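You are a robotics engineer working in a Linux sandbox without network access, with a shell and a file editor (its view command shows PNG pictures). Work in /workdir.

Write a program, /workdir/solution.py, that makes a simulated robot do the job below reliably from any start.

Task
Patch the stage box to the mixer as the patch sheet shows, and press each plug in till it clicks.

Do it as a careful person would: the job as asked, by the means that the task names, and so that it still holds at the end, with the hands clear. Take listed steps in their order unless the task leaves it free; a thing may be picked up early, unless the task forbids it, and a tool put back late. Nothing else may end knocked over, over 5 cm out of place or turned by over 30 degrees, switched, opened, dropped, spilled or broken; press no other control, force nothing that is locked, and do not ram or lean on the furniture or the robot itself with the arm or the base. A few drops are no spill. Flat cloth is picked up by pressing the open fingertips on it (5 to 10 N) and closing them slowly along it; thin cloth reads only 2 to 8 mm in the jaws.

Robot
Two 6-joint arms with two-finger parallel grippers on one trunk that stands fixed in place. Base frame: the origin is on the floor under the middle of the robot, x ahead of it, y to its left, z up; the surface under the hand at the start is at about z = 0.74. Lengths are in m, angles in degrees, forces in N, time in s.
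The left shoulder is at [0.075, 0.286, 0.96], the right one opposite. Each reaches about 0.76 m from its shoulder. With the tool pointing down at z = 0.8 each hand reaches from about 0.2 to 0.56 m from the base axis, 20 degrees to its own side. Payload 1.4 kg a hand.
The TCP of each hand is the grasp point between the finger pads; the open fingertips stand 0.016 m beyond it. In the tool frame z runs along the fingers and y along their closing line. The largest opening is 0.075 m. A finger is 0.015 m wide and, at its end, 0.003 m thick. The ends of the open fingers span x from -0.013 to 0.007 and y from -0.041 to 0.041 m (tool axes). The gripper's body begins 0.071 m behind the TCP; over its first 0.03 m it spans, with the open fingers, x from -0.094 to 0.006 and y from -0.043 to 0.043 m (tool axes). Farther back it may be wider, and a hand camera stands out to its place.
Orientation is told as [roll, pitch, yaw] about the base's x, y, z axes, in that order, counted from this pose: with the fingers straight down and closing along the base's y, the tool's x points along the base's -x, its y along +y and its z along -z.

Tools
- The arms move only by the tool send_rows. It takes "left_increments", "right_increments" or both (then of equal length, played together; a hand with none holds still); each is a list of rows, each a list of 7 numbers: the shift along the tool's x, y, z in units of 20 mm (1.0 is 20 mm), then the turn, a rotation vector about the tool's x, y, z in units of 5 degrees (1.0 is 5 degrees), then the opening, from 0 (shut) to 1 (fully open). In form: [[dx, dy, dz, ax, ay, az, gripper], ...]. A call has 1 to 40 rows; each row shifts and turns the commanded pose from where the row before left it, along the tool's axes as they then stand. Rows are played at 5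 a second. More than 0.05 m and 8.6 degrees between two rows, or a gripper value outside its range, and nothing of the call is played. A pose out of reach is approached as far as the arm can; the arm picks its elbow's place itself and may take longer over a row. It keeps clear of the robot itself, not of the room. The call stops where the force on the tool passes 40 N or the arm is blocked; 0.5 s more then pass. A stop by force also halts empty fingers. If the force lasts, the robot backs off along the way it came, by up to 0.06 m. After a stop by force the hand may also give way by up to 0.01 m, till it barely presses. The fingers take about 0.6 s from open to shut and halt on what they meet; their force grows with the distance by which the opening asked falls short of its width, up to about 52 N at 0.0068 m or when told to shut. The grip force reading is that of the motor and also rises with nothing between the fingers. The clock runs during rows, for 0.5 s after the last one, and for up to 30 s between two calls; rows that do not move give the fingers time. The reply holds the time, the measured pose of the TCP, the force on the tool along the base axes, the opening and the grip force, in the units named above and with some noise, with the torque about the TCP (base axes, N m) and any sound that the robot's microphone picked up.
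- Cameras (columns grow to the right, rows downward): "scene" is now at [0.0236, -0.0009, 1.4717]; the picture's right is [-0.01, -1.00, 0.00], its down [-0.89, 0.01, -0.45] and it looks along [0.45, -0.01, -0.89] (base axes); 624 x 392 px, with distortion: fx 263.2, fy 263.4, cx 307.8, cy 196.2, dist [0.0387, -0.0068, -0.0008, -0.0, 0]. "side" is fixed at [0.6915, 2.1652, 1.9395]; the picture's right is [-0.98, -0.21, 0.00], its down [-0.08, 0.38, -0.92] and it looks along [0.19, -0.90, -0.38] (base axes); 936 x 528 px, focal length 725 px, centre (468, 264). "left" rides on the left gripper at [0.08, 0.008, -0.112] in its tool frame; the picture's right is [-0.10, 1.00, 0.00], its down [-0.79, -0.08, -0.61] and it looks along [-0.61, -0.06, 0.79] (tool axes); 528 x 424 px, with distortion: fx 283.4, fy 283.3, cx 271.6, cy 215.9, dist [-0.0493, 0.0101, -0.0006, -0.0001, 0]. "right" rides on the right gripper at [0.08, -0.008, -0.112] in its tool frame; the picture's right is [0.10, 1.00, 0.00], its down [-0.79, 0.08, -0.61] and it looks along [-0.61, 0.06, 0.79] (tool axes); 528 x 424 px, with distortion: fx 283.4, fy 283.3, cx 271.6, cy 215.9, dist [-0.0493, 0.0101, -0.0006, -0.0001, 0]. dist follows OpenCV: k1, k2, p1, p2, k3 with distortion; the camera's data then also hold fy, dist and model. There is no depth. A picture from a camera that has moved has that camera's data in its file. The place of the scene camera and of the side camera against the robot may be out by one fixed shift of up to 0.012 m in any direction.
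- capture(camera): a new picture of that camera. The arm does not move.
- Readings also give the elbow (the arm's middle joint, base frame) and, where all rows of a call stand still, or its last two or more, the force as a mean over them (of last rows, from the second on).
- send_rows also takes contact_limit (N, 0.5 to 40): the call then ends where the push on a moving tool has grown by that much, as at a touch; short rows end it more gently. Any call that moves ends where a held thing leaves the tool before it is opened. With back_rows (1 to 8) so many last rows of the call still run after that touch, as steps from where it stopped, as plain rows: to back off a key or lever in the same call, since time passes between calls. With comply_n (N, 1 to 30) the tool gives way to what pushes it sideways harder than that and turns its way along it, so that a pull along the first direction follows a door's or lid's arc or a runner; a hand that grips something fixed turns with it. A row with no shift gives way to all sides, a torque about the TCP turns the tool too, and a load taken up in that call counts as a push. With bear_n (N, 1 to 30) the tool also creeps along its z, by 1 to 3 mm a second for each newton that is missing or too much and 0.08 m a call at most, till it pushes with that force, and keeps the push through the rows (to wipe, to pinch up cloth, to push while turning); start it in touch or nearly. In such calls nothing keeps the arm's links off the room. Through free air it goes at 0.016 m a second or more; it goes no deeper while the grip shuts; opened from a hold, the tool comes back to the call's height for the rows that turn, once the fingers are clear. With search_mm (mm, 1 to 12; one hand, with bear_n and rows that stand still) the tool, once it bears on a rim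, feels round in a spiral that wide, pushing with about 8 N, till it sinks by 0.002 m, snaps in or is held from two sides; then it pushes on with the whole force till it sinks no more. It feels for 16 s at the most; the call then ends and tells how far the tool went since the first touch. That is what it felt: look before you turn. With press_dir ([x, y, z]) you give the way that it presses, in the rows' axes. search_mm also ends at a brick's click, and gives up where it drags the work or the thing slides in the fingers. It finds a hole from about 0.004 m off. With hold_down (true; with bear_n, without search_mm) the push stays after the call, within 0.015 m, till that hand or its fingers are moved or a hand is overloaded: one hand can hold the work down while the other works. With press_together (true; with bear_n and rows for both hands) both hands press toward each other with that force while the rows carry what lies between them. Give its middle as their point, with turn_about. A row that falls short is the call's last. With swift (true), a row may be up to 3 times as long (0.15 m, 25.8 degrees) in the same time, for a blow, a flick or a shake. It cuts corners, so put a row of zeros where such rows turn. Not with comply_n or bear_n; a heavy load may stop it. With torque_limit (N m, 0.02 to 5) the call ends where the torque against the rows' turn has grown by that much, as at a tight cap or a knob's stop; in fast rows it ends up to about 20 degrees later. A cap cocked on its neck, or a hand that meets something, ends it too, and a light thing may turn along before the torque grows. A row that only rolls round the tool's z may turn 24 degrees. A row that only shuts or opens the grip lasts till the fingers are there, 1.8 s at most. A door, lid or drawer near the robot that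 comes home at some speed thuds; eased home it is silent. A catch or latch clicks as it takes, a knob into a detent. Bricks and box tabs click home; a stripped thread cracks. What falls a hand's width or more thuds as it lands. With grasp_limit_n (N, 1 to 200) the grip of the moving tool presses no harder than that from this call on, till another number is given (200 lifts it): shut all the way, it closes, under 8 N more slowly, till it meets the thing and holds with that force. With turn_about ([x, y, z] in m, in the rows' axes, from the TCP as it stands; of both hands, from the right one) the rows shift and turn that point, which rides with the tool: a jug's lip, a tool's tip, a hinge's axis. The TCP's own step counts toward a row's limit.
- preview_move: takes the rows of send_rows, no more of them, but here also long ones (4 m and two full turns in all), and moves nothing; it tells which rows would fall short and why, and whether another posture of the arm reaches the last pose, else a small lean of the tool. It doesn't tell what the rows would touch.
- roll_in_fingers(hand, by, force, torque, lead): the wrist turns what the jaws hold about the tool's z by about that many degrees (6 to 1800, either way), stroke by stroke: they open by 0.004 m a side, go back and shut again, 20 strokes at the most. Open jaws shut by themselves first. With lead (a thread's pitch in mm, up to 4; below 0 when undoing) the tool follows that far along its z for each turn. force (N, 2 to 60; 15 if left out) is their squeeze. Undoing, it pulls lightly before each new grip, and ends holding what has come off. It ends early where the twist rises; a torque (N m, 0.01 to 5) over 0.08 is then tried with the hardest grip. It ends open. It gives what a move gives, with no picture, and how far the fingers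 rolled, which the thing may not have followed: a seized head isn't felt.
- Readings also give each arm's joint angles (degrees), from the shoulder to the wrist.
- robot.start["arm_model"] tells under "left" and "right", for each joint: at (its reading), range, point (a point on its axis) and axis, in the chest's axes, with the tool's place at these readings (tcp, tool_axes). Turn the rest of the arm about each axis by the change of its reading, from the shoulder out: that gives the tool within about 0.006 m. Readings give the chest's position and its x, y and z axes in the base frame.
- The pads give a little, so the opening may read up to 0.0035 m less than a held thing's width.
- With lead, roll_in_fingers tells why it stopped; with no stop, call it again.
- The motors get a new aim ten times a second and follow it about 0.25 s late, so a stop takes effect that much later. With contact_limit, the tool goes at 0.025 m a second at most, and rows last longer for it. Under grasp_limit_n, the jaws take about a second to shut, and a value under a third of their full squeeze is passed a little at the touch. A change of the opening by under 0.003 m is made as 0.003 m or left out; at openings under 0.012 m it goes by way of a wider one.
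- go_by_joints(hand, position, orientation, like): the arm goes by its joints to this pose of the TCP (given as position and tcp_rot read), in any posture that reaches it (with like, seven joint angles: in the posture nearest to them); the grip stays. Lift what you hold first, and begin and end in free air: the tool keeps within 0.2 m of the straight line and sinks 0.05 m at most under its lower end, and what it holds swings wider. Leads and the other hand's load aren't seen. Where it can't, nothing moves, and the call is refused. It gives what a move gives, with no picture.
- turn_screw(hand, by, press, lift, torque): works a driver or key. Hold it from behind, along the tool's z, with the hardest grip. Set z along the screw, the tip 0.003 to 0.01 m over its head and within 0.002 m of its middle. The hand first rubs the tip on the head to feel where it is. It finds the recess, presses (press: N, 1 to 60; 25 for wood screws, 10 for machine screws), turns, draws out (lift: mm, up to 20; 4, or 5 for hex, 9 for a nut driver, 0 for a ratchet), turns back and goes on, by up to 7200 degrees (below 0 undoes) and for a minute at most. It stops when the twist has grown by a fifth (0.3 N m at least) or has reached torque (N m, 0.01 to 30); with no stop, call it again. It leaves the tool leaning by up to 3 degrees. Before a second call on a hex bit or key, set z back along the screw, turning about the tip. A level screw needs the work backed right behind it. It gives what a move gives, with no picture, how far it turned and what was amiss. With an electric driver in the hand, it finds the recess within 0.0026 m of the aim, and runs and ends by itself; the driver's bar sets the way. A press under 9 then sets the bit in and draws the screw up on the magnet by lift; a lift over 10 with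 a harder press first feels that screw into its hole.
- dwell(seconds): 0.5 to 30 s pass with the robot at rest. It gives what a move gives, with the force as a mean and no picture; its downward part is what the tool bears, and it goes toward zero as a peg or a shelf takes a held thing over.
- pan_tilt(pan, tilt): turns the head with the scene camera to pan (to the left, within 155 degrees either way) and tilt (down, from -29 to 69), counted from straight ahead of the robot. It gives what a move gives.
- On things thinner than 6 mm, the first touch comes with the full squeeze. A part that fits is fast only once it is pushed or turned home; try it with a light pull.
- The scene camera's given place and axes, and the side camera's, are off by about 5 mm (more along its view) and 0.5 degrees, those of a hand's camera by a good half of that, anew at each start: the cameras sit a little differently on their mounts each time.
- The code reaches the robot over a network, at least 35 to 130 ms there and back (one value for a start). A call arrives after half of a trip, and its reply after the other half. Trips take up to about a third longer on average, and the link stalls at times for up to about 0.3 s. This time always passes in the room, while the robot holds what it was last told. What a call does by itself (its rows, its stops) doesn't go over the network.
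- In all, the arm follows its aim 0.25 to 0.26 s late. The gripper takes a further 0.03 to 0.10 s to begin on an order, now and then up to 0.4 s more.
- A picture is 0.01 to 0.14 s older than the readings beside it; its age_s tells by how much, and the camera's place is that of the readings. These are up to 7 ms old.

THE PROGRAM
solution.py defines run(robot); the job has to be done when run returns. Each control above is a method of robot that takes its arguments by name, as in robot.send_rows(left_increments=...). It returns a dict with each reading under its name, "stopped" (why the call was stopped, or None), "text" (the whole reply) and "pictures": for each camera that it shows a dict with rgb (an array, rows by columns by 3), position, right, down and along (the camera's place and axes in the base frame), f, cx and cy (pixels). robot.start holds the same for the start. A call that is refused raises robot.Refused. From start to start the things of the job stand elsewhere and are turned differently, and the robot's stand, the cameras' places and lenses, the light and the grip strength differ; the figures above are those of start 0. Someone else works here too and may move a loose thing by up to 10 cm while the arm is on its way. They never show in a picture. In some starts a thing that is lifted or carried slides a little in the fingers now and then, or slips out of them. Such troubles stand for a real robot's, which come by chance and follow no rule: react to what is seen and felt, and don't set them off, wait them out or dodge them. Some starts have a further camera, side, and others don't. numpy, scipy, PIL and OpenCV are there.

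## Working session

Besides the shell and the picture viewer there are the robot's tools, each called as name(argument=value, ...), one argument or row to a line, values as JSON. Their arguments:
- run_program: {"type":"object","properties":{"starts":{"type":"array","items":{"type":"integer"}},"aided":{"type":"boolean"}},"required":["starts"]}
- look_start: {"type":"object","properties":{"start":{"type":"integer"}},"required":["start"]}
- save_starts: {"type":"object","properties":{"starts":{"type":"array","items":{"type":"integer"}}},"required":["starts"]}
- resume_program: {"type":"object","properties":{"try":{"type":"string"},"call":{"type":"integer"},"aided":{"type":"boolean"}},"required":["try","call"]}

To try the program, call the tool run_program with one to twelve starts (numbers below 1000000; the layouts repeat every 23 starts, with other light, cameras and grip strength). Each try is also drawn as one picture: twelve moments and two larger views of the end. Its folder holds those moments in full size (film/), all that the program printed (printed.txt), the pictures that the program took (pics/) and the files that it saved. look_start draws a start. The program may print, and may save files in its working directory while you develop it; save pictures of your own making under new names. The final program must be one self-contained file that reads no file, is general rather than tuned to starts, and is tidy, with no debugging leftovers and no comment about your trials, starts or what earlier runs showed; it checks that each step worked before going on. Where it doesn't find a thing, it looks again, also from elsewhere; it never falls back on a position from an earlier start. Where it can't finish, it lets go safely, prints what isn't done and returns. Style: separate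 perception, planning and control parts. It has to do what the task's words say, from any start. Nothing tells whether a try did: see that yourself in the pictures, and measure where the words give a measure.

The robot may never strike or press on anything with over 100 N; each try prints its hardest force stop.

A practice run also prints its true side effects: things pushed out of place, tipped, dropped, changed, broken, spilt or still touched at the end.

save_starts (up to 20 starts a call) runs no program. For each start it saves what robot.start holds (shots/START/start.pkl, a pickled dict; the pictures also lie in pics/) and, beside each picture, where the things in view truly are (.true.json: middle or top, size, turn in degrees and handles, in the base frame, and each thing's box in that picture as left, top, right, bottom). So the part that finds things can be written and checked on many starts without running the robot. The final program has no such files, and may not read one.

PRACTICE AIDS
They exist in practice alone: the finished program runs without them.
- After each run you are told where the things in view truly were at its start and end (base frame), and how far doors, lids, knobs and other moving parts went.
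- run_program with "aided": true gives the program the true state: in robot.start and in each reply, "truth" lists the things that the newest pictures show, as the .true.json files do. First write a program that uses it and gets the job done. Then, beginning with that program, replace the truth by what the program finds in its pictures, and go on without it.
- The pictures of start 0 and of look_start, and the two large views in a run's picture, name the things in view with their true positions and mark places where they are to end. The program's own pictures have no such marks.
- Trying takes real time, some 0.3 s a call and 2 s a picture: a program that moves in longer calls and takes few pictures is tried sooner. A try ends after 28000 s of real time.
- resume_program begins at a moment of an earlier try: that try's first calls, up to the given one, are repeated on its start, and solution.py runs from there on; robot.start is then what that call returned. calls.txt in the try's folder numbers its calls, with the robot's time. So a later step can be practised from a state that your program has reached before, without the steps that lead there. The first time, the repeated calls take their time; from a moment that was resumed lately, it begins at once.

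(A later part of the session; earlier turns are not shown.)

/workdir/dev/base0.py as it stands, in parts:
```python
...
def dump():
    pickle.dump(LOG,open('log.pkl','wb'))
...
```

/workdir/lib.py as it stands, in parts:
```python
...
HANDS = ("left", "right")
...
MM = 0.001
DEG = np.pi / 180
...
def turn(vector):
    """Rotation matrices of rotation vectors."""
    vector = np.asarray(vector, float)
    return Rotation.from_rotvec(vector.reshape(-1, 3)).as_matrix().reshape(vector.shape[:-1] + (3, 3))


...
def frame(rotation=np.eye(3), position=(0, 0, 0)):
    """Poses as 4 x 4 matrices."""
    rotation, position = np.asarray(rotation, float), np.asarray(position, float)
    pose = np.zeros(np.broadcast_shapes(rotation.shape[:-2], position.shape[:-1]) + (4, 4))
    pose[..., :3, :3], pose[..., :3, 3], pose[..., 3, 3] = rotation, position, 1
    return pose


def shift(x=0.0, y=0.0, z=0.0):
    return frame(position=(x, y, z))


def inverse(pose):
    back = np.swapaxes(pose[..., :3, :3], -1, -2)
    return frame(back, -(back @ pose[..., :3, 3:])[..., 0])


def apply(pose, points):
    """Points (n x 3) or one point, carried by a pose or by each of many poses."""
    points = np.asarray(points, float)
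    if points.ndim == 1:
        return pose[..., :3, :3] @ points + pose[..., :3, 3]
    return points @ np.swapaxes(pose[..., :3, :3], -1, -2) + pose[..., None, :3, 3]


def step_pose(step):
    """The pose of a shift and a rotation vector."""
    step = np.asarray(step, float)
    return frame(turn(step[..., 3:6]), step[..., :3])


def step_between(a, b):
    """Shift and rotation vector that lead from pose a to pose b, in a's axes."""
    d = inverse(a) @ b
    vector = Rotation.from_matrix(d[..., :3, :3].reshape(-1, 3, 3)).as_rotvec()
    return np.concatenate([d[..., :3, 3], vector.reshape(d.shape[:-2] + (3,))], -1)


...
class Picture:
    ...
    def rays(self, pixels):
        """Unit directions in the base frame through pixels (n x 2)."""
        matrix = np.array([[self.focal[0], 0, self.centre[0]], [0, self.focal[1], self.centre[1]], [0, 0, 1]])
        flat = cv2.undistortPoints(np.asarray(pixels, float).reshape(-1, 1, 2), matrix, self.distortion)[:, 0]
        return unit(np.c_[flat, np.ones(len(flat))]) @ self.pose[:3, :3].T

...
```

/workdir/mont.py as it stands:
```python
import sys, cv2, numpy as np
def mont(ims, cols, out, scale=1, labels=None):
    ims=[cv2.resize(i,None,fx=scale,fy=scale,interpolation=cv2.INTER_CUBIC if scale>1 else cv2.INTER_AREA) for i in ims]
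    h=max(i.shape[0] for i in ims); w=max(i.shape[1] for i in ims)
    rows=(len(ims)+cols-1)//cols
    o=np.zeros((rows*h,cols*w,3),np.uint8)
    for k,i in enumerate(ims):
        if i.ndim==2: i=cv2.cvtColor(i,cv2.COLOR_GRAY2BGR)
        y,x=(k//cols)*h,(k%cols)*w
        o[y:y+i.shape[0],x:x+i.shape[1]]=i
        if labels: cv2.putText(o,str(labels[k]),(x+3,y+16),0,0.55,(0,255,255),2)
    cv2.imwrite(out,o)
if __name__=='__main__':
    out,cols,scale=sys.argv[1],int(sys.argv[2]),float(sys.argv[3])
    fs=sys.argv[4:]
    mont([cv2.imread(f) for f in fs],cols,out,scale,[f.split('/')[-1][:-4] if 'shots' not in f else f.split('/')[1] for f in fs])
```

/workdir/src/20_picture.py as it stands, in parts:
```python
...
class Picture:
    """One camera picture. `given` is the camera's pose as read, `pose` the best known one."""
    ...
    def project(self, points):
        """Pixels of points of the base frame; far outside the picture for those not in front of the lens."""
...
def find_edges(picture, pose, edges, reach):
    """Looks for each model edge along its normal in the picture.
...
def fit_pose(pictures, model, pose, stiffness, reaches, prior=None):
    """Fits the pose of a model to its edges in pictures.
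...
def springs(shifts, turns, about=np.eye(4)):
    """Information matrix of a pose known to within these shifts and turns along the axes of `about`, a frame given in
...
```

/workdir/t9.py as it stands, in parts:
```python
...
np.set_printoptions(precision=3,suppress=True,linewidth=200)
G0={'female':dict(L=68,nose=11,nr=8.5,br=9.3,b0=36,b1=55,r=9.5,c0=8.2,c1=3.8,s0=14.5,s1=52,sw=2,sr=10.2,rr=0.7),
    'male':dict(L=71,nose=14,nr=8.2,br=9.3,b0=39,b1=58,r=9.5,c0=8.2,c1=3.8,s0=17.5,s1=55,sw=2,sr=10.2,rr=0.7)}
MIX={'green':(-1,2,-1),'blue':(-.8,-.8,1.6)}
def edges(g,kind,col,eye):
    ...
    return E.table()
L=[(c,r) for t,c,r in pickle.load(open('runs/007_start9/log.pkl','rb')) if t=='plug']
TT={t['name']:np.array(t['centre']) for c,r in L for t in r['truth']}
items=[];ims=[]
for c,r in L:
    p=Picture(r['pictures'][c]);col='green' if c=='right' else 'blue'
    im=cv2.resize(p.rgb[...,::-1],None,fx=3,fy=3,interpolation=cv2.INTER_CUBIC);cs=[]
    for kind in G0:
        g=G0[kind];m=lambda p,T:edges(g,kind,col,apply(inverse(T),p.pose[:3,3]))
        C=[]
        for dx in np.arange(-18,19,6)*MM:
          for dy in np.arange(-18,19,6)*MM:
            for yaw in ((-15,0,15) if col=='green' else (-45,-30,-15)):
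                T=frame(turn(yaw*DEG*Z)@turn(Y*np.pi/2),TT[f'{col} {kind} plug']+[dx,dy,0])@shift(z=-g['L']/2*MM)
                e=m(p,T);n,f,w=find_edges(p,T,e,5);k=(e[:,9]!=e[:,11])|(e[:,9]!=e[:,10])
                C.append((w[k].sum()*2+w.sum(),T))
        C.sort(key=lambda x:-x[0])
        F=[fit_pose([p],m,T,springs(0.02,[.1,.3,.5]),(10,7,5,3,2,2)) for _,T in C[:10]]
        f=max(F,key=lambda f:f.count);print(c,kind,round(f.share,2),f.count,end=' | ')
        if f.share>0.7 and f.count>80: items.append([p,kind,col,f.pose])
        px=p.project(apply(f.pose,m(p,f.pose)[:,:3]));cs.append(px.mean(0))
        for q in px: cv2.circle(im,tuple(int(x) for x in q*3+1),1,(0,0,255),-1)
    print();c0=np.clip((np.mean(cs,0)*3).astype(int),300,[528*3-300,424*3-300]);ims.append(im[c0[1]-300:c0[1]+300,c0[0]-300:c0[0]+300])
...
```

View /workdir/v/a.png

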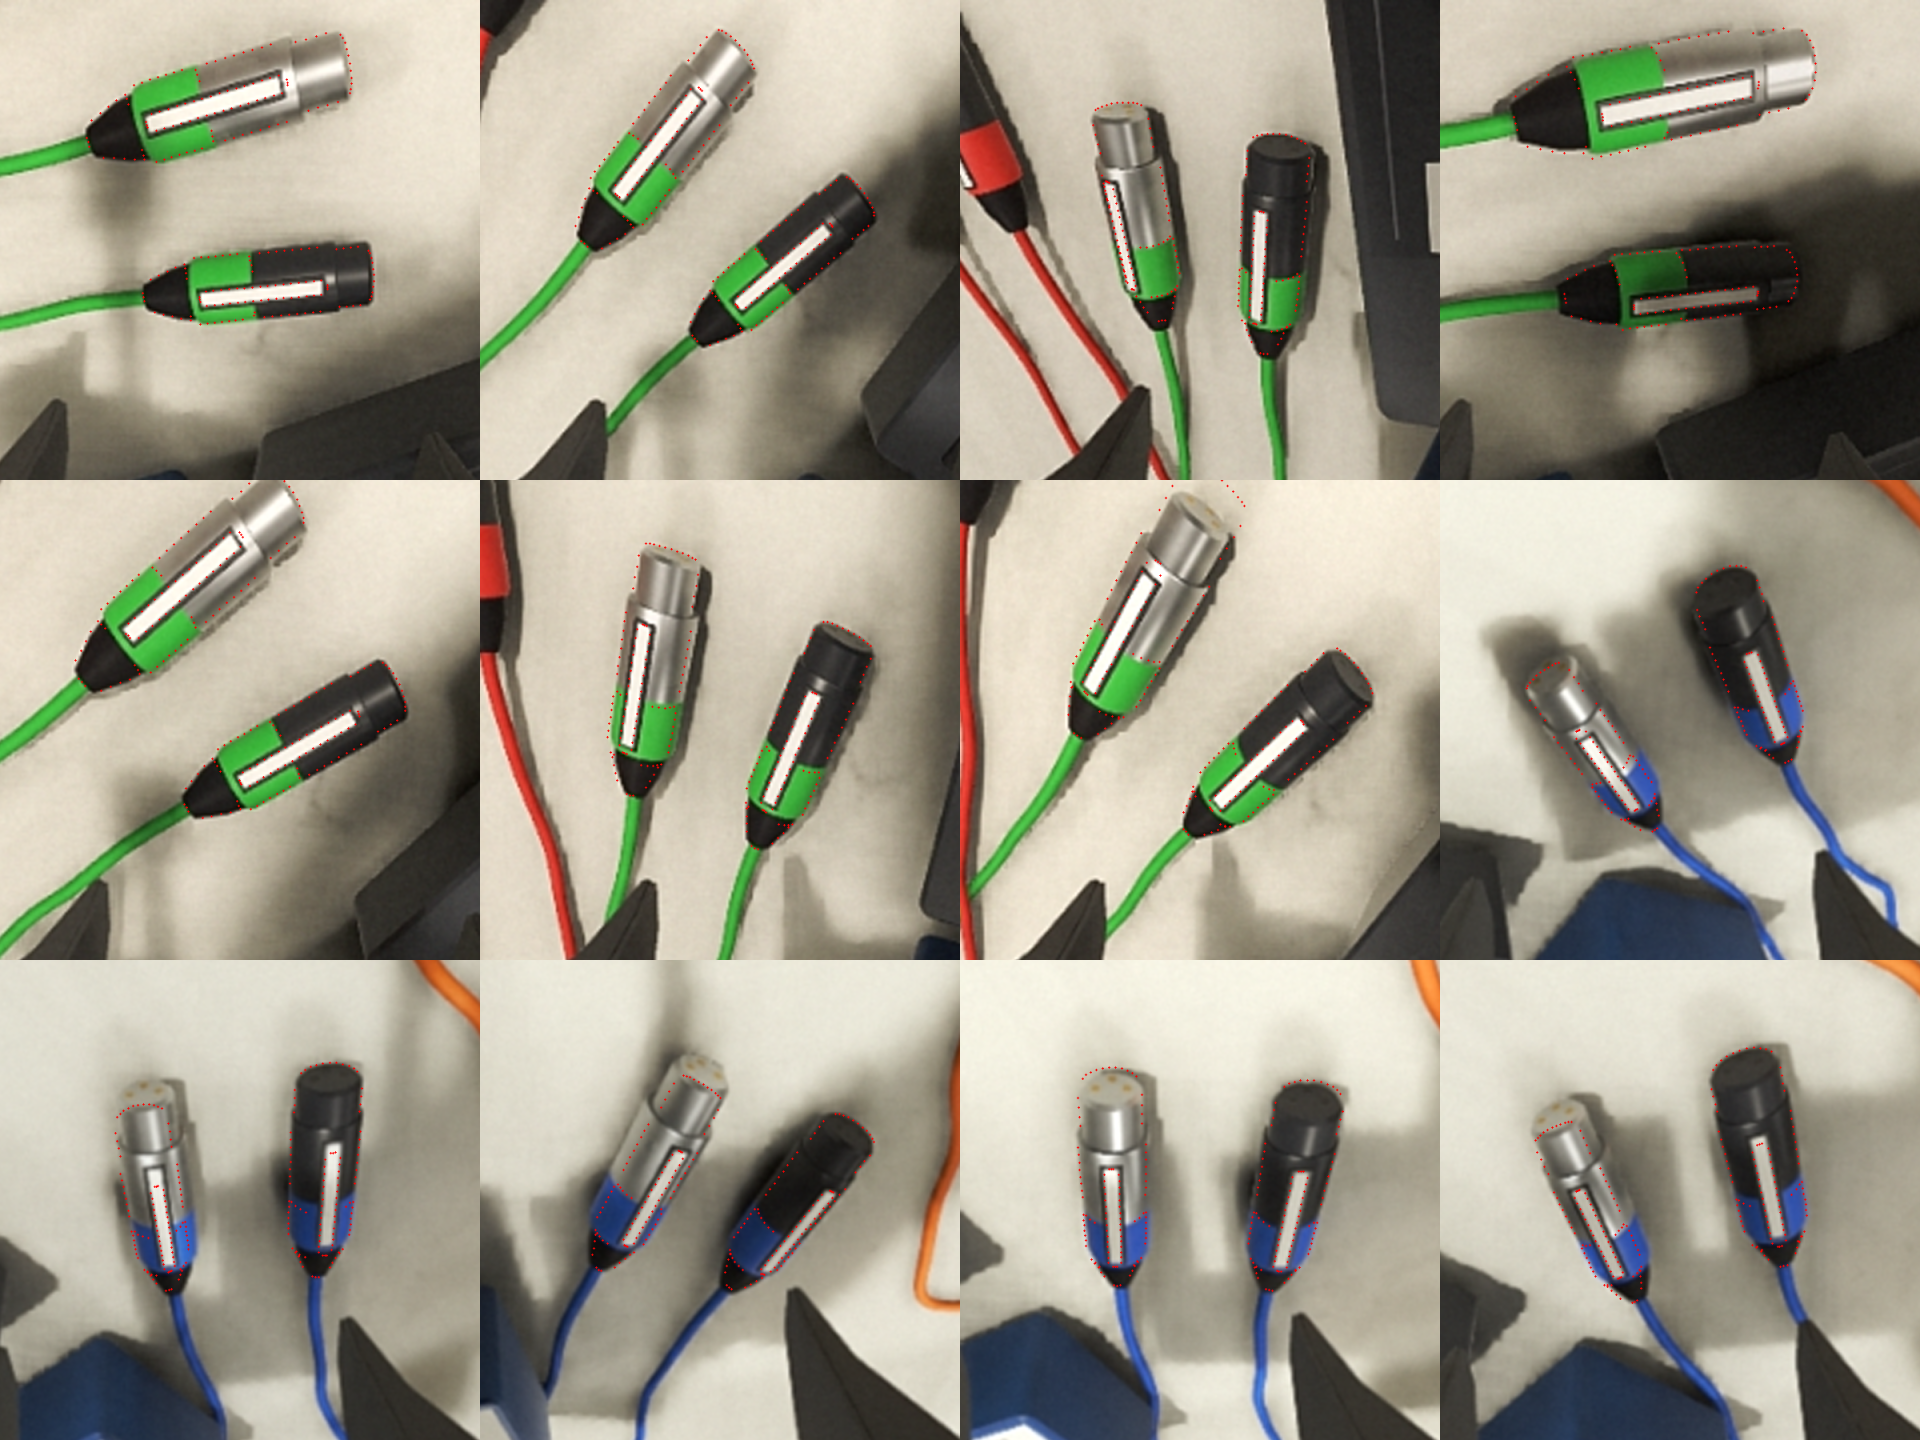

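```bash
cd /workdir; python3 - <<'E'
s=open('t9.py').read()
s=s[:s.index('items=[];ims=[]')].replace("b0=36,b1=55,r=9.5,c0=8.2,c1=3.8,s0=14.5,s1=52,sw=2,sr=10.2,rr=0.7","b0=35.5,b1=54,r=9.6,c0=8.6,c1=4,s0=14.7,s1=51.7,sw=1.75,sr=10,rr=0.7").replace("b0=39,b1=58,r=9.5,c0=8.2,c1=3.8,s0=17.5,s1=55,sw=2,sr=10.2,rr=0.7","b0=38.5,b1=57,r=9.6,c0=8.6,c1=4,s0=17.7,s1=54.7,sw=1.75,sr=10,rr=0.7").replace("nr=8.2","nr=7.7")
s+='''
items=[]
for c,r in L:
    p=Picture(r['pictures'][c]);col='green' if c=='right' else 'blue';fs=[]
    for kind in G0:
        g=G0[kind];m=lambda p,T:edges(g,kind,col,apply(inverse(T),p.pose[:3,3]))
        C=[]
        for dx in np.arange(-18,19,6)*MM:
          for dy in np.arange(-18,19,6)*MM:
            for yaw in ((-15,0,15) if col=='green' else (-45,-30,-15)):
                T=frame(turn(yaw*DEG*Z)@turn(Y*np.pi/2),TT[f'{col} {kind} plug']+[dx,dy,0])@shift(z=-g['L']/2*MM)
                e=m(p,T);n,f,w=find_edges(p,T,e,5);k=(e[:,9]!=e[:,11])|(e[:,9]!=e[:,10])
                C.append((w[k].sum()*2+w.sum(),T))
        C.sort(key=lambda x:-x[0])
        F=[fit_pose([p],m,T,springs(0.02,[.1,.01,.5]),(10,7,5,3,2,2)) for _,T in C[:10]]
        fs.append(max(F,key=lambda f:f.count))
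    items.append([p,col,fs[0].pose,fs[1].pose]);print(col,fs[0].share,fs[1].share,step_between(fs[0].pose,fs[1].pose)*[1e3,1e3,1e3,57,57,57])
pickle.dump(items,open('dev/plugitems.pkl','wb'))
'''
open('t9.py','w').write(s)
s=s[:s.index('items=[]\n')]+'''
I=pickle.load(open('dev/plugitems.pkl','rb'))
rel={c:step_pose(np.median([step_between(i[2],i[3]) for i in I if i[1]==c],0)) for c in MIX}
G={k:dict(v) for k,v in G0.items()}
keys=['nrf','nrm','br','b0','b1','r','c0','c1','s0','s1','sw','sr','rr','L','Lm','dm']
P=dict(G0['female'],nrf=8.5,nrm=7.7,Lm=71,dm=3);P0=dict(P)
def shapes(P):
    f=dict(P,nr=P['nrf']);m=dict(P,nr=P['nrm'],L=P['Lm'])
    for k in('nose','b0','b1','s0','s1'): m[k]=m[k]+P['dm']
    return {'female':f,'male':m}
def E2(G,col,eyes): return [edges(G[k],k,col,e) for k,e in zip(G,eyes)]
nk=len(keys)
for it in range(8):
    S=[];G=shapes(P)
    for p,col,T,_ in I:
        Ts=[T,T@rel[col]];eyes=[apply(inverse(t),p.pose[:3,3]) for t in Ts];o=[]
        for t,e in zip(Ts,E2(G,col,eyes)):
            n,f,w=find_edges(p,t,e,4 if it<2 else 2);o.append((n,p.project(apply(t,e[:,:3]))+f[:,None]*n,w,e[:,13]==0))
        S.append((eyes,o))
    def res(x):
        Q=dict(P);Q.update(zip(keys,x));G=shapes(Q);R={c:rel[c]@step_pose(x[nk+6*j:nk+6*j+6]) for j,c in enumerate(MIX)};y=x[nk+12:].reshape(-1,7);out=[]
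        for (p,col,T,_),(eyes,o),yy in zip(I,S,y):
            T=T@step_pose(yy[:6])
            for t,e,(n,q,w,sg) in zip((T,T@R[col]),E2(G,col,eyes),o): out.append((((p.project(apply(t,e[:,:3]))-q)*n).sum(1)-yy[6]*sg)*w)
            out.append([(yy[6]-.1)*3])
        base=[(np.linalg.norm(apply(R[c],[0,0,.0355])-[0,0,.034])-np.linalg.norm(TT[c+' male plug']-TT[c+' female plug']))*500 for c in MIX]
        return np.concatenate(out+[(x[:nk]-[P0[k] for k in keys])*.3,base,[(Q['L']-68)*10,(Q['Lm']-71)*10]])
    x0=np.r_[[P[k] for k in keys],np.zeros(12+7*len(I))]
    sp=np.zeros((len(res(x0)),len(x0)),bool);sp[:,:nk+12]=1;o=0
    for j in range(len(I)):
        n=sum(len(a[2]) for a in S[j][1])+1;sp[o:o+n,nk+12+7*j:nk+19+7*j]=1;o+=n
    r=least_squares(res,x0,loss='cauchy',f_scale=1 if it<2 else .4,x_scale='jac',jac_sparsity=sp,max_nfev=10)
    P.update(zip(keys,r.x));y=r.x[nk+12:].reshape(-1,7)
    for j,c in enumerate(MIX): rel[c]=rel[c]@step_pose(r.x[nk+6*j:nk+6*j+6])
    for j in range(len(I)): I[j][2]=I[j][2]@step_pose(y[j,:6])
    print({k:round(float(v),2) for k,v in P.items()},np.median(np.abs(r.fun)),r.fun[-4:])
print(y[:,6],[step_between(np.eye(4),rel[c])*[1e3,1e3,1e3,57,57,57] for c in rel])
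ims=[];G=shapes(P)
for p,col,T,_ in I:
    im=cv2.resize(p.rgb[...,::-1],None,fx=4,fy=4,interpolation=cv2.INTER_CUBIC);Ts=[T,T@rel[col]]
    px=np.vstack([p.project(apply(t,e[:,:3])) for t,e in zip(Ts,E2(G,col,[apply(inverse(t),p.pose[:3,3]) for t in Ts]))])
    for q in px: cv2.circle(im,tuple(int(round(x)) for x in q*4+1.5),1,(0,0,255),-1)
    c0=np.clip((px.mean(0)*4).astype(int),350,[528*4-350,424*4-350]);ims.append(im[c0[1]-350:c0[1]+350,c0[0]-350:c0[0]+350])
mont([ims[k] for k in(2,6,12,16,19,25)],3,'v/a.png',0.9)
pickle.dump((I,rel,P),open('dev/plugba.pkl','wb'))
'''
open('t10.py','w').write(s)
E
python3 t9.py; time python3 t10.py
```

```text
green 0.7999999999927272 0.7818181818110743 [ 18.207 -49.898   7.179  -6.174  -0.634  -4.483]
green 0.7857142857072704 0.7999999999927272 [  8.17  -54.253  11.778  -6.074  -1.289  -2.679]
green 0.7767857142787786 0.8181818181743802 [  4.084 -53.484   4.047  -6.273  -0.264   0.604]
green 0.8636363636285124 0.8090909090835537 [-11.088 -54.874  -3.268  -7.069   0.3    -0.459]
green 0.7999999999927272 0.7767857142787786 [  9.375 -55.744   6.281  -7.229   0.36   12.264]
green 0.7999999999927272 0.7767857142787786 [ -3.328 -52.688   5.25   -6.709  -0.719   4.099]
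green 0.6818181818119835 0.7090909090844628 [  1.75  -50.54    5.03   -7.01    0.338  -1.172]
green 0.7727272727202479 0.7678571428502869 [-13.177 -51.571  -6.184  -6.574   0.202  -1.995]
green 0.7999999999927272 0.8137254901881007 [ -1.75  -53.155   4.54   -6.977  -0.243   3.249]
green 0.7999999999927272 0.7363636363569421 [  7.651 -51.282  10.218  -6.727  -0.677  -3.961]
green 0.7499999999933036 0.8660714285636958 [  7.334 -53.775   4.885  -5.689   0.52   -0.719]
green 0.8035714285642538 0.7909090909019008 [-11.957 -53.759   4.855  -6.208  -0.076  -7.782]
green 0.7636363636294214 0.830188679237451 [ -6.831 -49.719  -2.46   -6.507   0.373   2.929]
green 0.830357142849729 0.899082568799091 [ -8.594 -53.505  -0.277  -7.219   0.217  -0.739]
blue 0.7232142857078284 0.7636363636294214 [ -4.523 -45.16  -11.433   0.668  -1.187   0.396]
blue 0.8454545454468595 0.7589285714217953 [  9.68  -54.334  -0.744   0.12   -0.583  10.131]
blue 0.8272727272652066 0.6964285714223533 [ 23.762 -51.52   17.281   0.431  -0.571 -10.356]
blue 0.7678571428502869 0.8272727272652066 [ -2.668 -52.019  -2.996   0.923  -0.488  -7.459]
blue 0.6964285714223533 0.7589285714217953 [  1.006 -53.118  -5.776  -0.815   0.688   0.301]
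blue 0.8181818181743802 0.7818181818110743 [  1.484 -49.1    -1.695  -0.711   0.878   2.335]
blue 0.7999999999927272 0.7232142857078284 [ -2.223 -49.111  -3.779   0.064   0.431  -2.18 ]
blue 0.7499999999933036 0.7857142857072704 [  7.005 -52.589  -1.697   0.686  -0.096  -3.43 ]
blue 0.7818181818110743 0.7090909090844628 [  9.545 -50.569   4.453   0.943  -0.959  -3.183]
blue 0.8272727272652066 0.8727272727193388 [  7.549 -50.453  -1.772   0.764  -0.316  -4.363]
blue 0.7636363636294214 0.830357142849729 [  7.947 -54.865  -2.303   1.265   1.619  11.42 ]
blue 0.8272727272652066 0.7454545454477686 [  7.643 -49.223  -0.335   1.422  -2.225  -3.258]
blue 0.6583333333278472 0.8214285714212373 [ 28.902 -44.158   2.301  -8.204   1.92   23.138]
blue 0.7636363636294214 0.7181818181752893 [ -0.35  -50.519  -3.211   0.746   0.511  -3.653]
{'L': 68.11, 'nose': 11.0, 'nr': 8.5, 'br': 9.47, 'b0': 34.71, 'b1': 53.09, 'r': 9.84, 'c0': 9.18, 'c1': 4.57, 's0': 14.73, 's1': 51.98, 'sw': 1.75, 'sr': 9.69, 'rr': 1.33, 'nrf': 8.56, 'nrm': 7.43, 'Lm': 71.15, 'dm': 2.74} 0.3520199842660442 [0.294 0.4   1.057 1.54 ]
{'L': 68.31, 'nose': 11.0, 'nr': 8.5, 'br': 9.64, 'b0': 34.52, 'b1': 52.76, 'r': 10.02, 'c0': 9.28, 'c1': 4.7, 's0': 14.79, 's1': 52.26, 'sw': 1.76, 'sr': 9.67, 'rr': 1.13, 'nrf': 8.68, 'nrm': 7.49, 'Lm': 71.09, 'dm': 2.72} 0.2926538152433482 [0.137 0.239 3.131 0.866]
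{'L': 68.42, 'nose': 11.0, 'nr': 8.5, 'br': 9.72, 'b0': 34.44, 'b1': 52.55, 'r': 10.16, 'c0': 9.35, 'c1': 4.7, 's0': 14.72, 's1': 52.35, 'sw': 1.76, 'sr': 9.74, 'rr': 1.01, 'nrf': 8.7, 'nrm': 7.51, 'Lm': 71.02, 'dm': 2.73} 0.21546651590508215 [0.101 0.173 4.171 0.188]
{'L': 68.43, 'nose': 11.0, 'nr': 8.5, 'br': 9.74, 'b0': 34.39, 'b1': 52.44, 'r': 10.21, 'c0': 9.37, 'c1': 4.67, 's0': 14.69, 's1': 52.34, 'sw': 1.75, 'sr': 9.74, 'rr': 0.94, 'nrf': 8.7, 'nrm': 7.53, 'Lm': 70.99, 'dm': 2.71} 0.2047297161038773 [ 0.074  0.147  4.271 -0.076]
{'L': 68.41, 'nose': 11.0, 'nr': 8.5, 'br': 9.77, 'b0': 34.33, 'b1': 52.33, 'r': 10.23, 'c0': 9.41, 'c1': 4.68, 's0': 14.65, 's1': 52.31, 'sw': 1.76, 'sr': 9.76, 'rr': 0.83, 'nrf': 8.71, 'nrm': 7.58, 'Lm': 70.99, 'dm': 2.72} 0.19875401892999342 [ 0.061  0.119  4.123 -0.148]
{'L': 68.38, 'nose': 11.0, 'nr': 8.5, 'br': 9.79, 'b0': 34.29, 'b1': 52.24, 'r': 10.24, 'c0': 9.43, 'c1': 4.66, 's0': 14.6, 's1': 52.27, 'sw': 1.76, 'sr': 9.78, 'rr': 0.76, 'nrf': 8.73, 'nrm': 7.62, 'Lm': 70.96, 'dm': 2.73} 0.19902449501663622 [ 0.046  0.104  3.8   -0.395]
{'L': 68.37, 'nose': 11.0, 'nr': 8.5, 'br': 9.81, 'b0': 34.27, 'b1': 52.2, 'r': 10.25, 'c0': 9.45, 'c1': 4.68, 's0': 14.55, 's1': 52.23, 'sw': 1.76, 'sr': 9.8, 'rr': 0.69, 'nrf': 8.73, 'nrm': 7.67, 'Lm': 70.94, 'dm': 2.75} 0.19334837998567755 [ 0.041  0.092  3.654 -0.617]
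{'L': 68.34, 'nose': 11.0, 'nr': 8.5, 'br': 9.83, 'b0': 34.22, 'b1': 52.14, 'r': 10.25, 'c0': 9.47, 'c1': 4.68, 's0': 14.51, 's1': 52.17, 'sw': 1.76, 'sr': 9.85, 'rr': 0.67, 'nrf': 8.74, 'nrm': 7.72, 'Lm': 70.89, 'dm': 2.76} 0.18911451590909242 [ 0.033  0.085  3.401 -1.139]
[-0.061  0.042  0.04   0.081  0.076  0.075 -0.03   0.08   0.064  0.014  0.023  0.052  0.062  0.065 -0.042  0.125 -0.011  0.031  0.019  0.127 -0.     0.04   0.002  0.045  0.128  0.003 -0.388  0.046] [array([  0.696, -52.715,   4.195,  -7.161,  -0.543,   0.592]), array([  5.074, -49.922,  -1.709,   0.172,  -3.627,  -0.476])]
real	2m6.064s
user	2m6.005s
sys	0m0.420s
```

View /workdir/v/a.png

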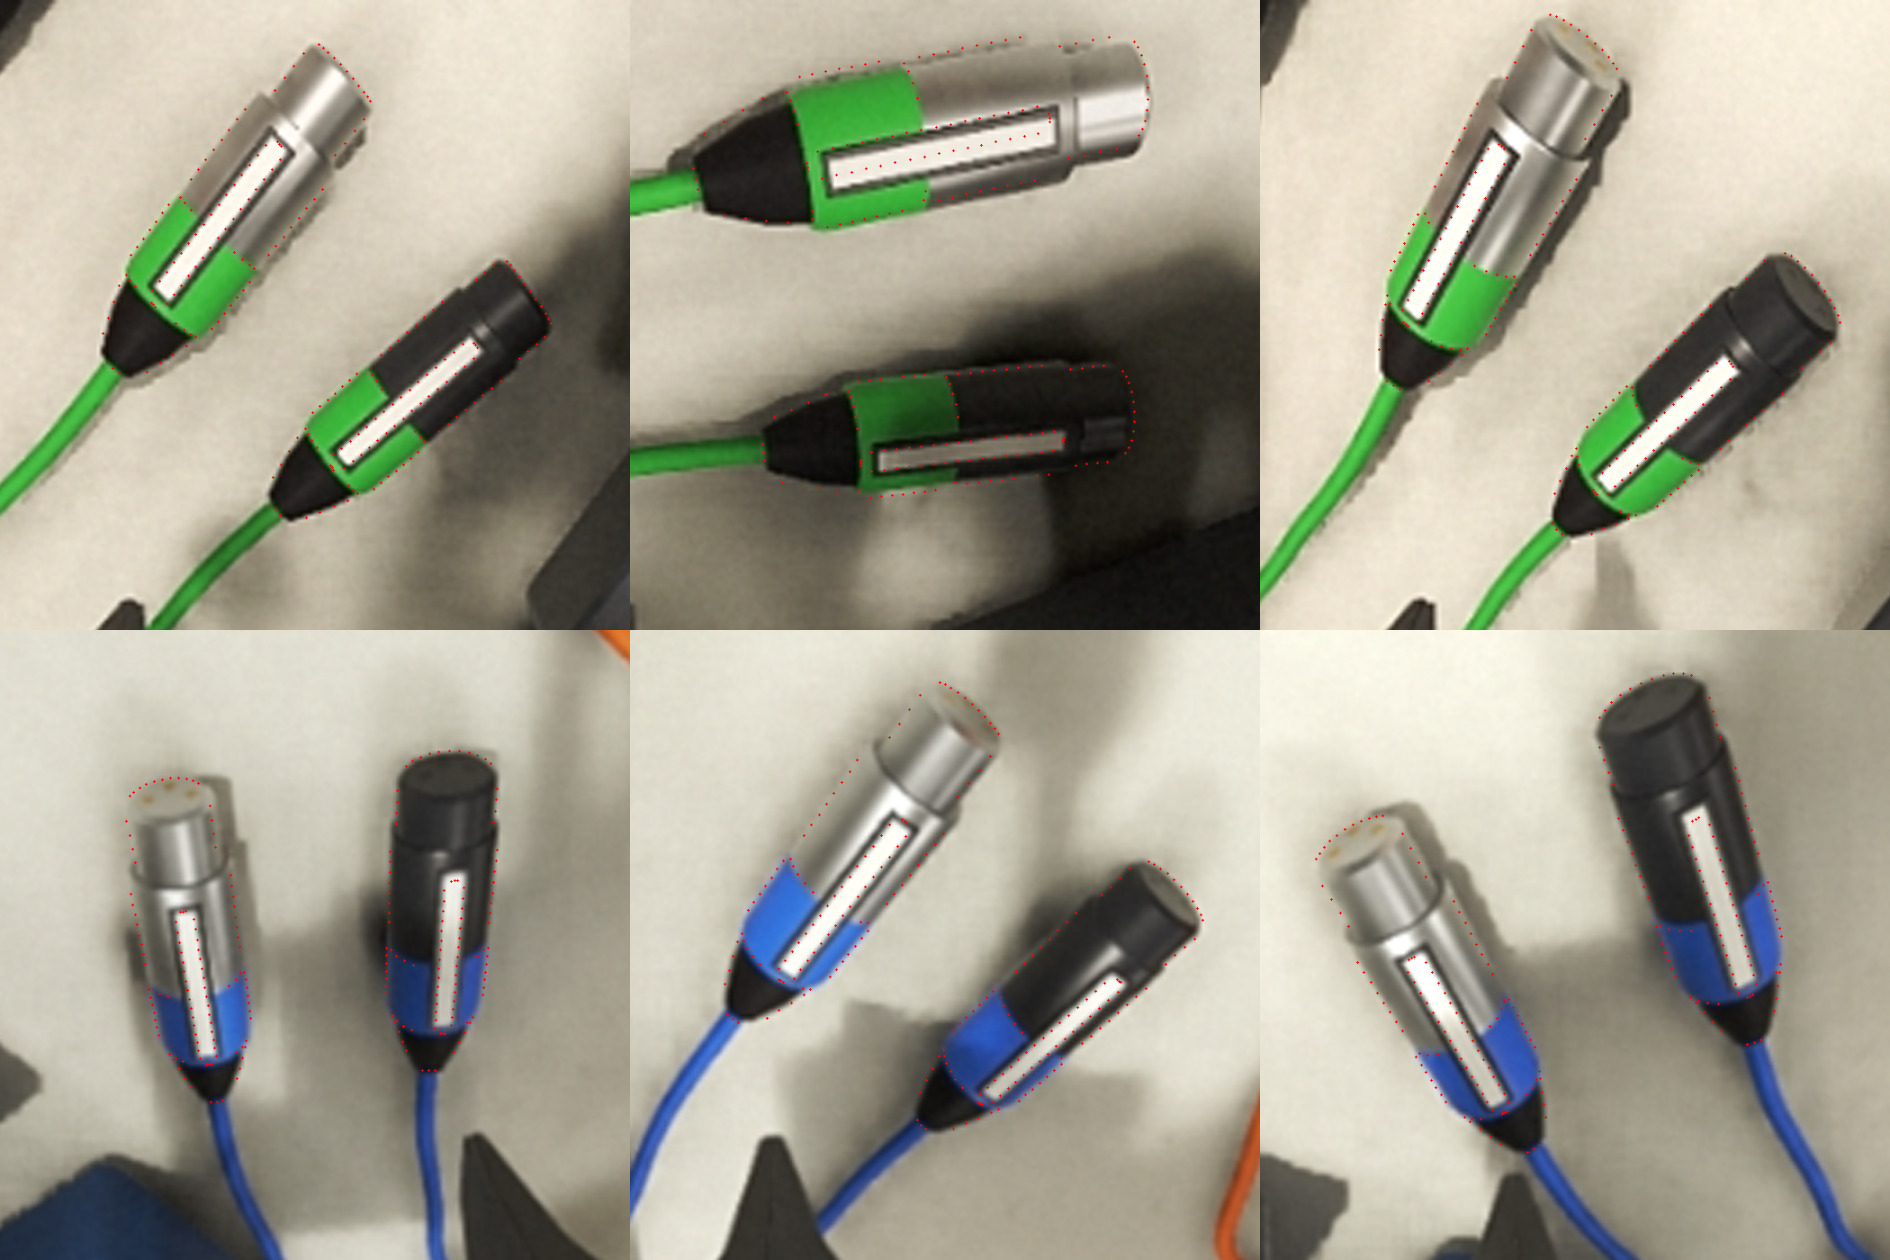

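```bash
cd /workdir; cat > t7.py <<'E'
from lib import *
import pickle
from mont import mont
L=[(c,r) for t,c,r in pickle.load(open('runs/007_start9/log.pkl','rb')) if t=='plug']
ims=[]
for k in (0,1):
    A=np.array([r['pictures'][c]['rgb'] for c,r in L[k:14:2]]).astype(np.float32)
    m=np.clip((A.mean(0)/255)**0.8*255*1.7,0,255).astype(np.uint8)[150:,:,::-1]
    im=cv2.resize(m,None,fx=3,fy=3,interpolation=cv2.INTER_CUBIC)
    for x in range(0,528,20): cv2.putText(im,str(x),(x*3,12),0,0.4,(0,0,255)); 
    for y in range(160,424,20): cv2.putText(im,str(y),(0,(y-150)*3),0,0.4,(0,0,255))
    for x in range(0,528,20):
        for y in range(160,424,20): cv2.circle(im,(x*3+1,(y-150)*3+1),1,(0,255,255),-1)
    ims.append(im)
mont(ims,1,'v/a.png')
mont([cv2.imread(f'runs/005_start0/pics/{k}_right.png')[130:330,130:330] for k in('011','015','018','021')],4,'v/b.png',2.4)
E
python3 t7.py
```

```text
(no output)
```

View /workdir/v/a.png

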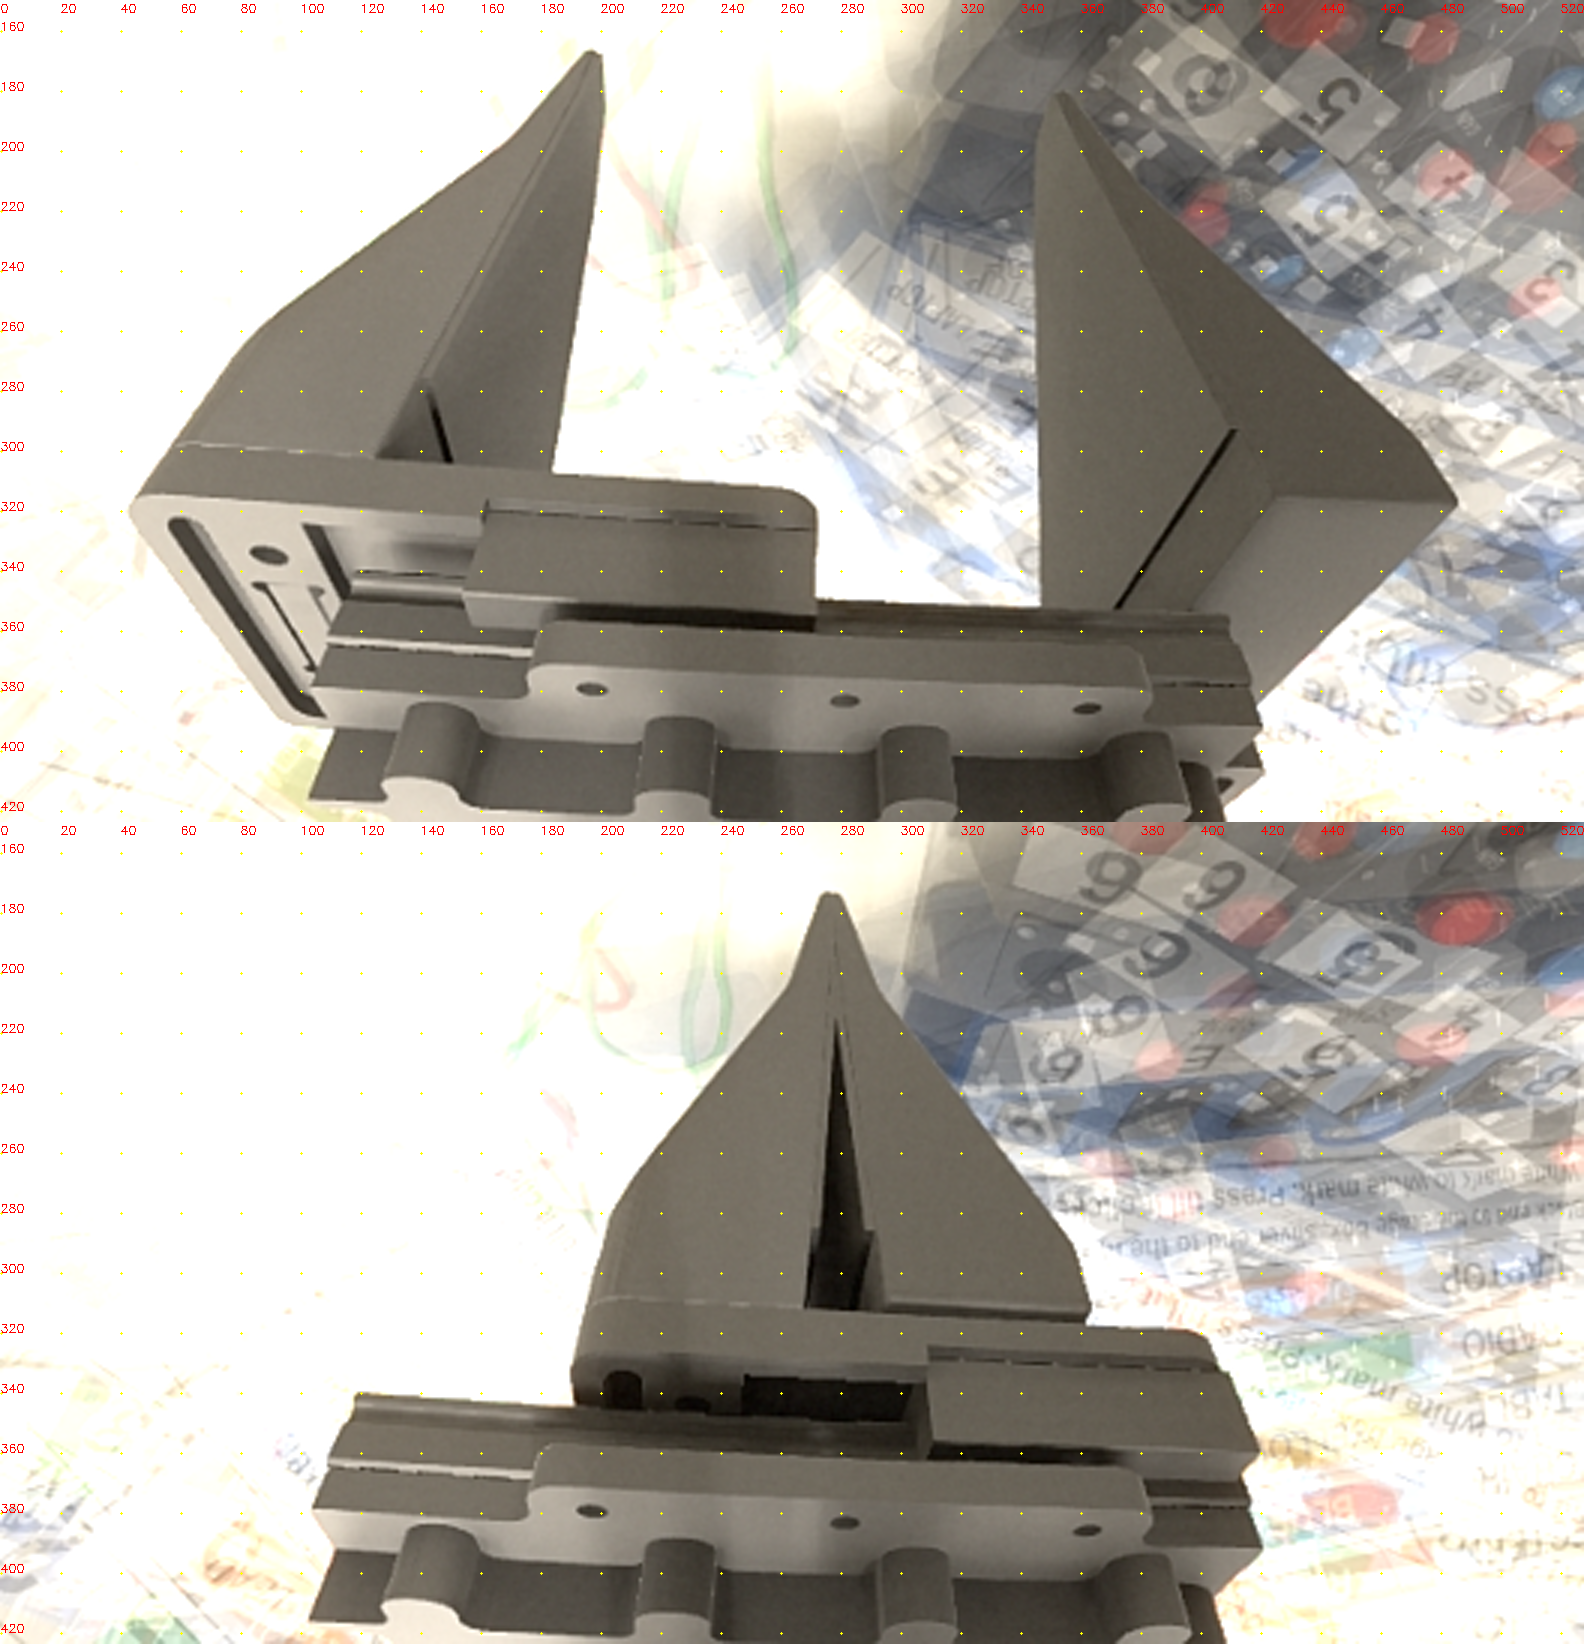

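```bash
cd /workdir; cat > t7.py <<'E'
from lib import *
import pickle
np.set_printoptions(precision=1,suppress=True,linewidth=200)
L=[(c,r) for t,c,r in pickle.load(open('runs/007_start9/log.pkl','rb')) if t=='plug']
p=Picture(L[0][1]['pictures']['right']);p.pose=step_pose([0.08079,-0.00806,-0.11138,-0.53319,-0.48375,1.41534]);e=p.pose[:3,3]
for n,s,a,b in [('tip',-1,(195,167),(273,174)),('kink',-1,(168,198),(262,207)),('sh',-1,(85,260),(208,272)),('base',-1,(58,299),(198,311)),('notch',-1,(143,276),(270,286)),('rackend',-1,(272,326),(410,336)),
  ('tip',1,(356,181),(280,175)),('notch',1,(413,293),(291,287)),('base',1,(486,317),(363,312)),('basein',1,(426,316),(296,310))]:
    r=p.rays([a,b]);t=np.linalg.lstsq(np.c_[r[0],-r[1]],s*0.0375*Y,rcond=None)[0]
    print(n,s,(e+t[1]*r[1])*1000,(e+t[0]*r[0]-s*0.0375*Y)*1000)
for s,pts in ((-1,[(200,168),(202,186),(197,230),(184,308),(180,207),(160,243)]),(1,[(349,182),(345,200),(345,240),(347,352),(380,238)])):
    r=p.rays(pts);print((e+r*((s*0.0375-e[1])/r[:,1])[:,None])*1000)
# fingertip pixel spread among starts
for h in HANDS:
    o=[]
    for s in range(26):
        d=pickle.load(open(f'shots/{s}/start.pkl','rb'));o.append(Picture(d['pictures'][h]).light.mean(2)<0.07)
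    cv2.imwrite(f'v/{h}.png',(np.mean(o,0)*255).astype(np.uint8))
E
python3 t7.py; python3 mont.py v/a.png 2 1.6 v/left.png v/right.png
```

```text
tip -1 [13.3 -0.8  9.5] [13.5 -0.8  9.6]
kink -1 [ 13.8  -5.4 -19. ] [ 14.3  -5.4 -18.6]
sh -1 [ 12.8 -21.  -53.6] [ 13.3 -20.9 -52.9]
base -1 [ 12.7 -21.3 -67.3] [ 12.9 -21.3 -66.9]
notch -1 [ 12.9  -1.9 -57.5] [ 13.1  -1.9 -57.2]
rackend -1 [ 13.3  36.1 -72. ] [ 13.8  36.1 -71.1]
tip 1 [13.8  2.5  8.3] [14.1  2.5  8.5]
notch 1 [ 14.7   4.1 -58.8] [ 14.8   4.1 -58.6]
base 1 [ 14.6  24.  -66. ] [ 14.6  24.  -66. ]
basein 1 [ 14.4   5.1 -66.3] [ 14.5   5.1 -66.3]
[[  9.3 -37.5  16.4]
 [ -2.7 -37.5  18.6]
 [-18.7 -37.5   0.8]
 [-36.3 -37.5 -34.5]
 [ 12.7 -37.5 -21.8]
 [ 15.8 -37.5 -45.7]]
[[ 12.1  37.5  10.5]
 [  2.5  37.5   8.4]
 [-10.5  37.5  -7.8]
 [-39.5  37.5 -50.1]
 [ 16.6  37.5 -36. ]]
```

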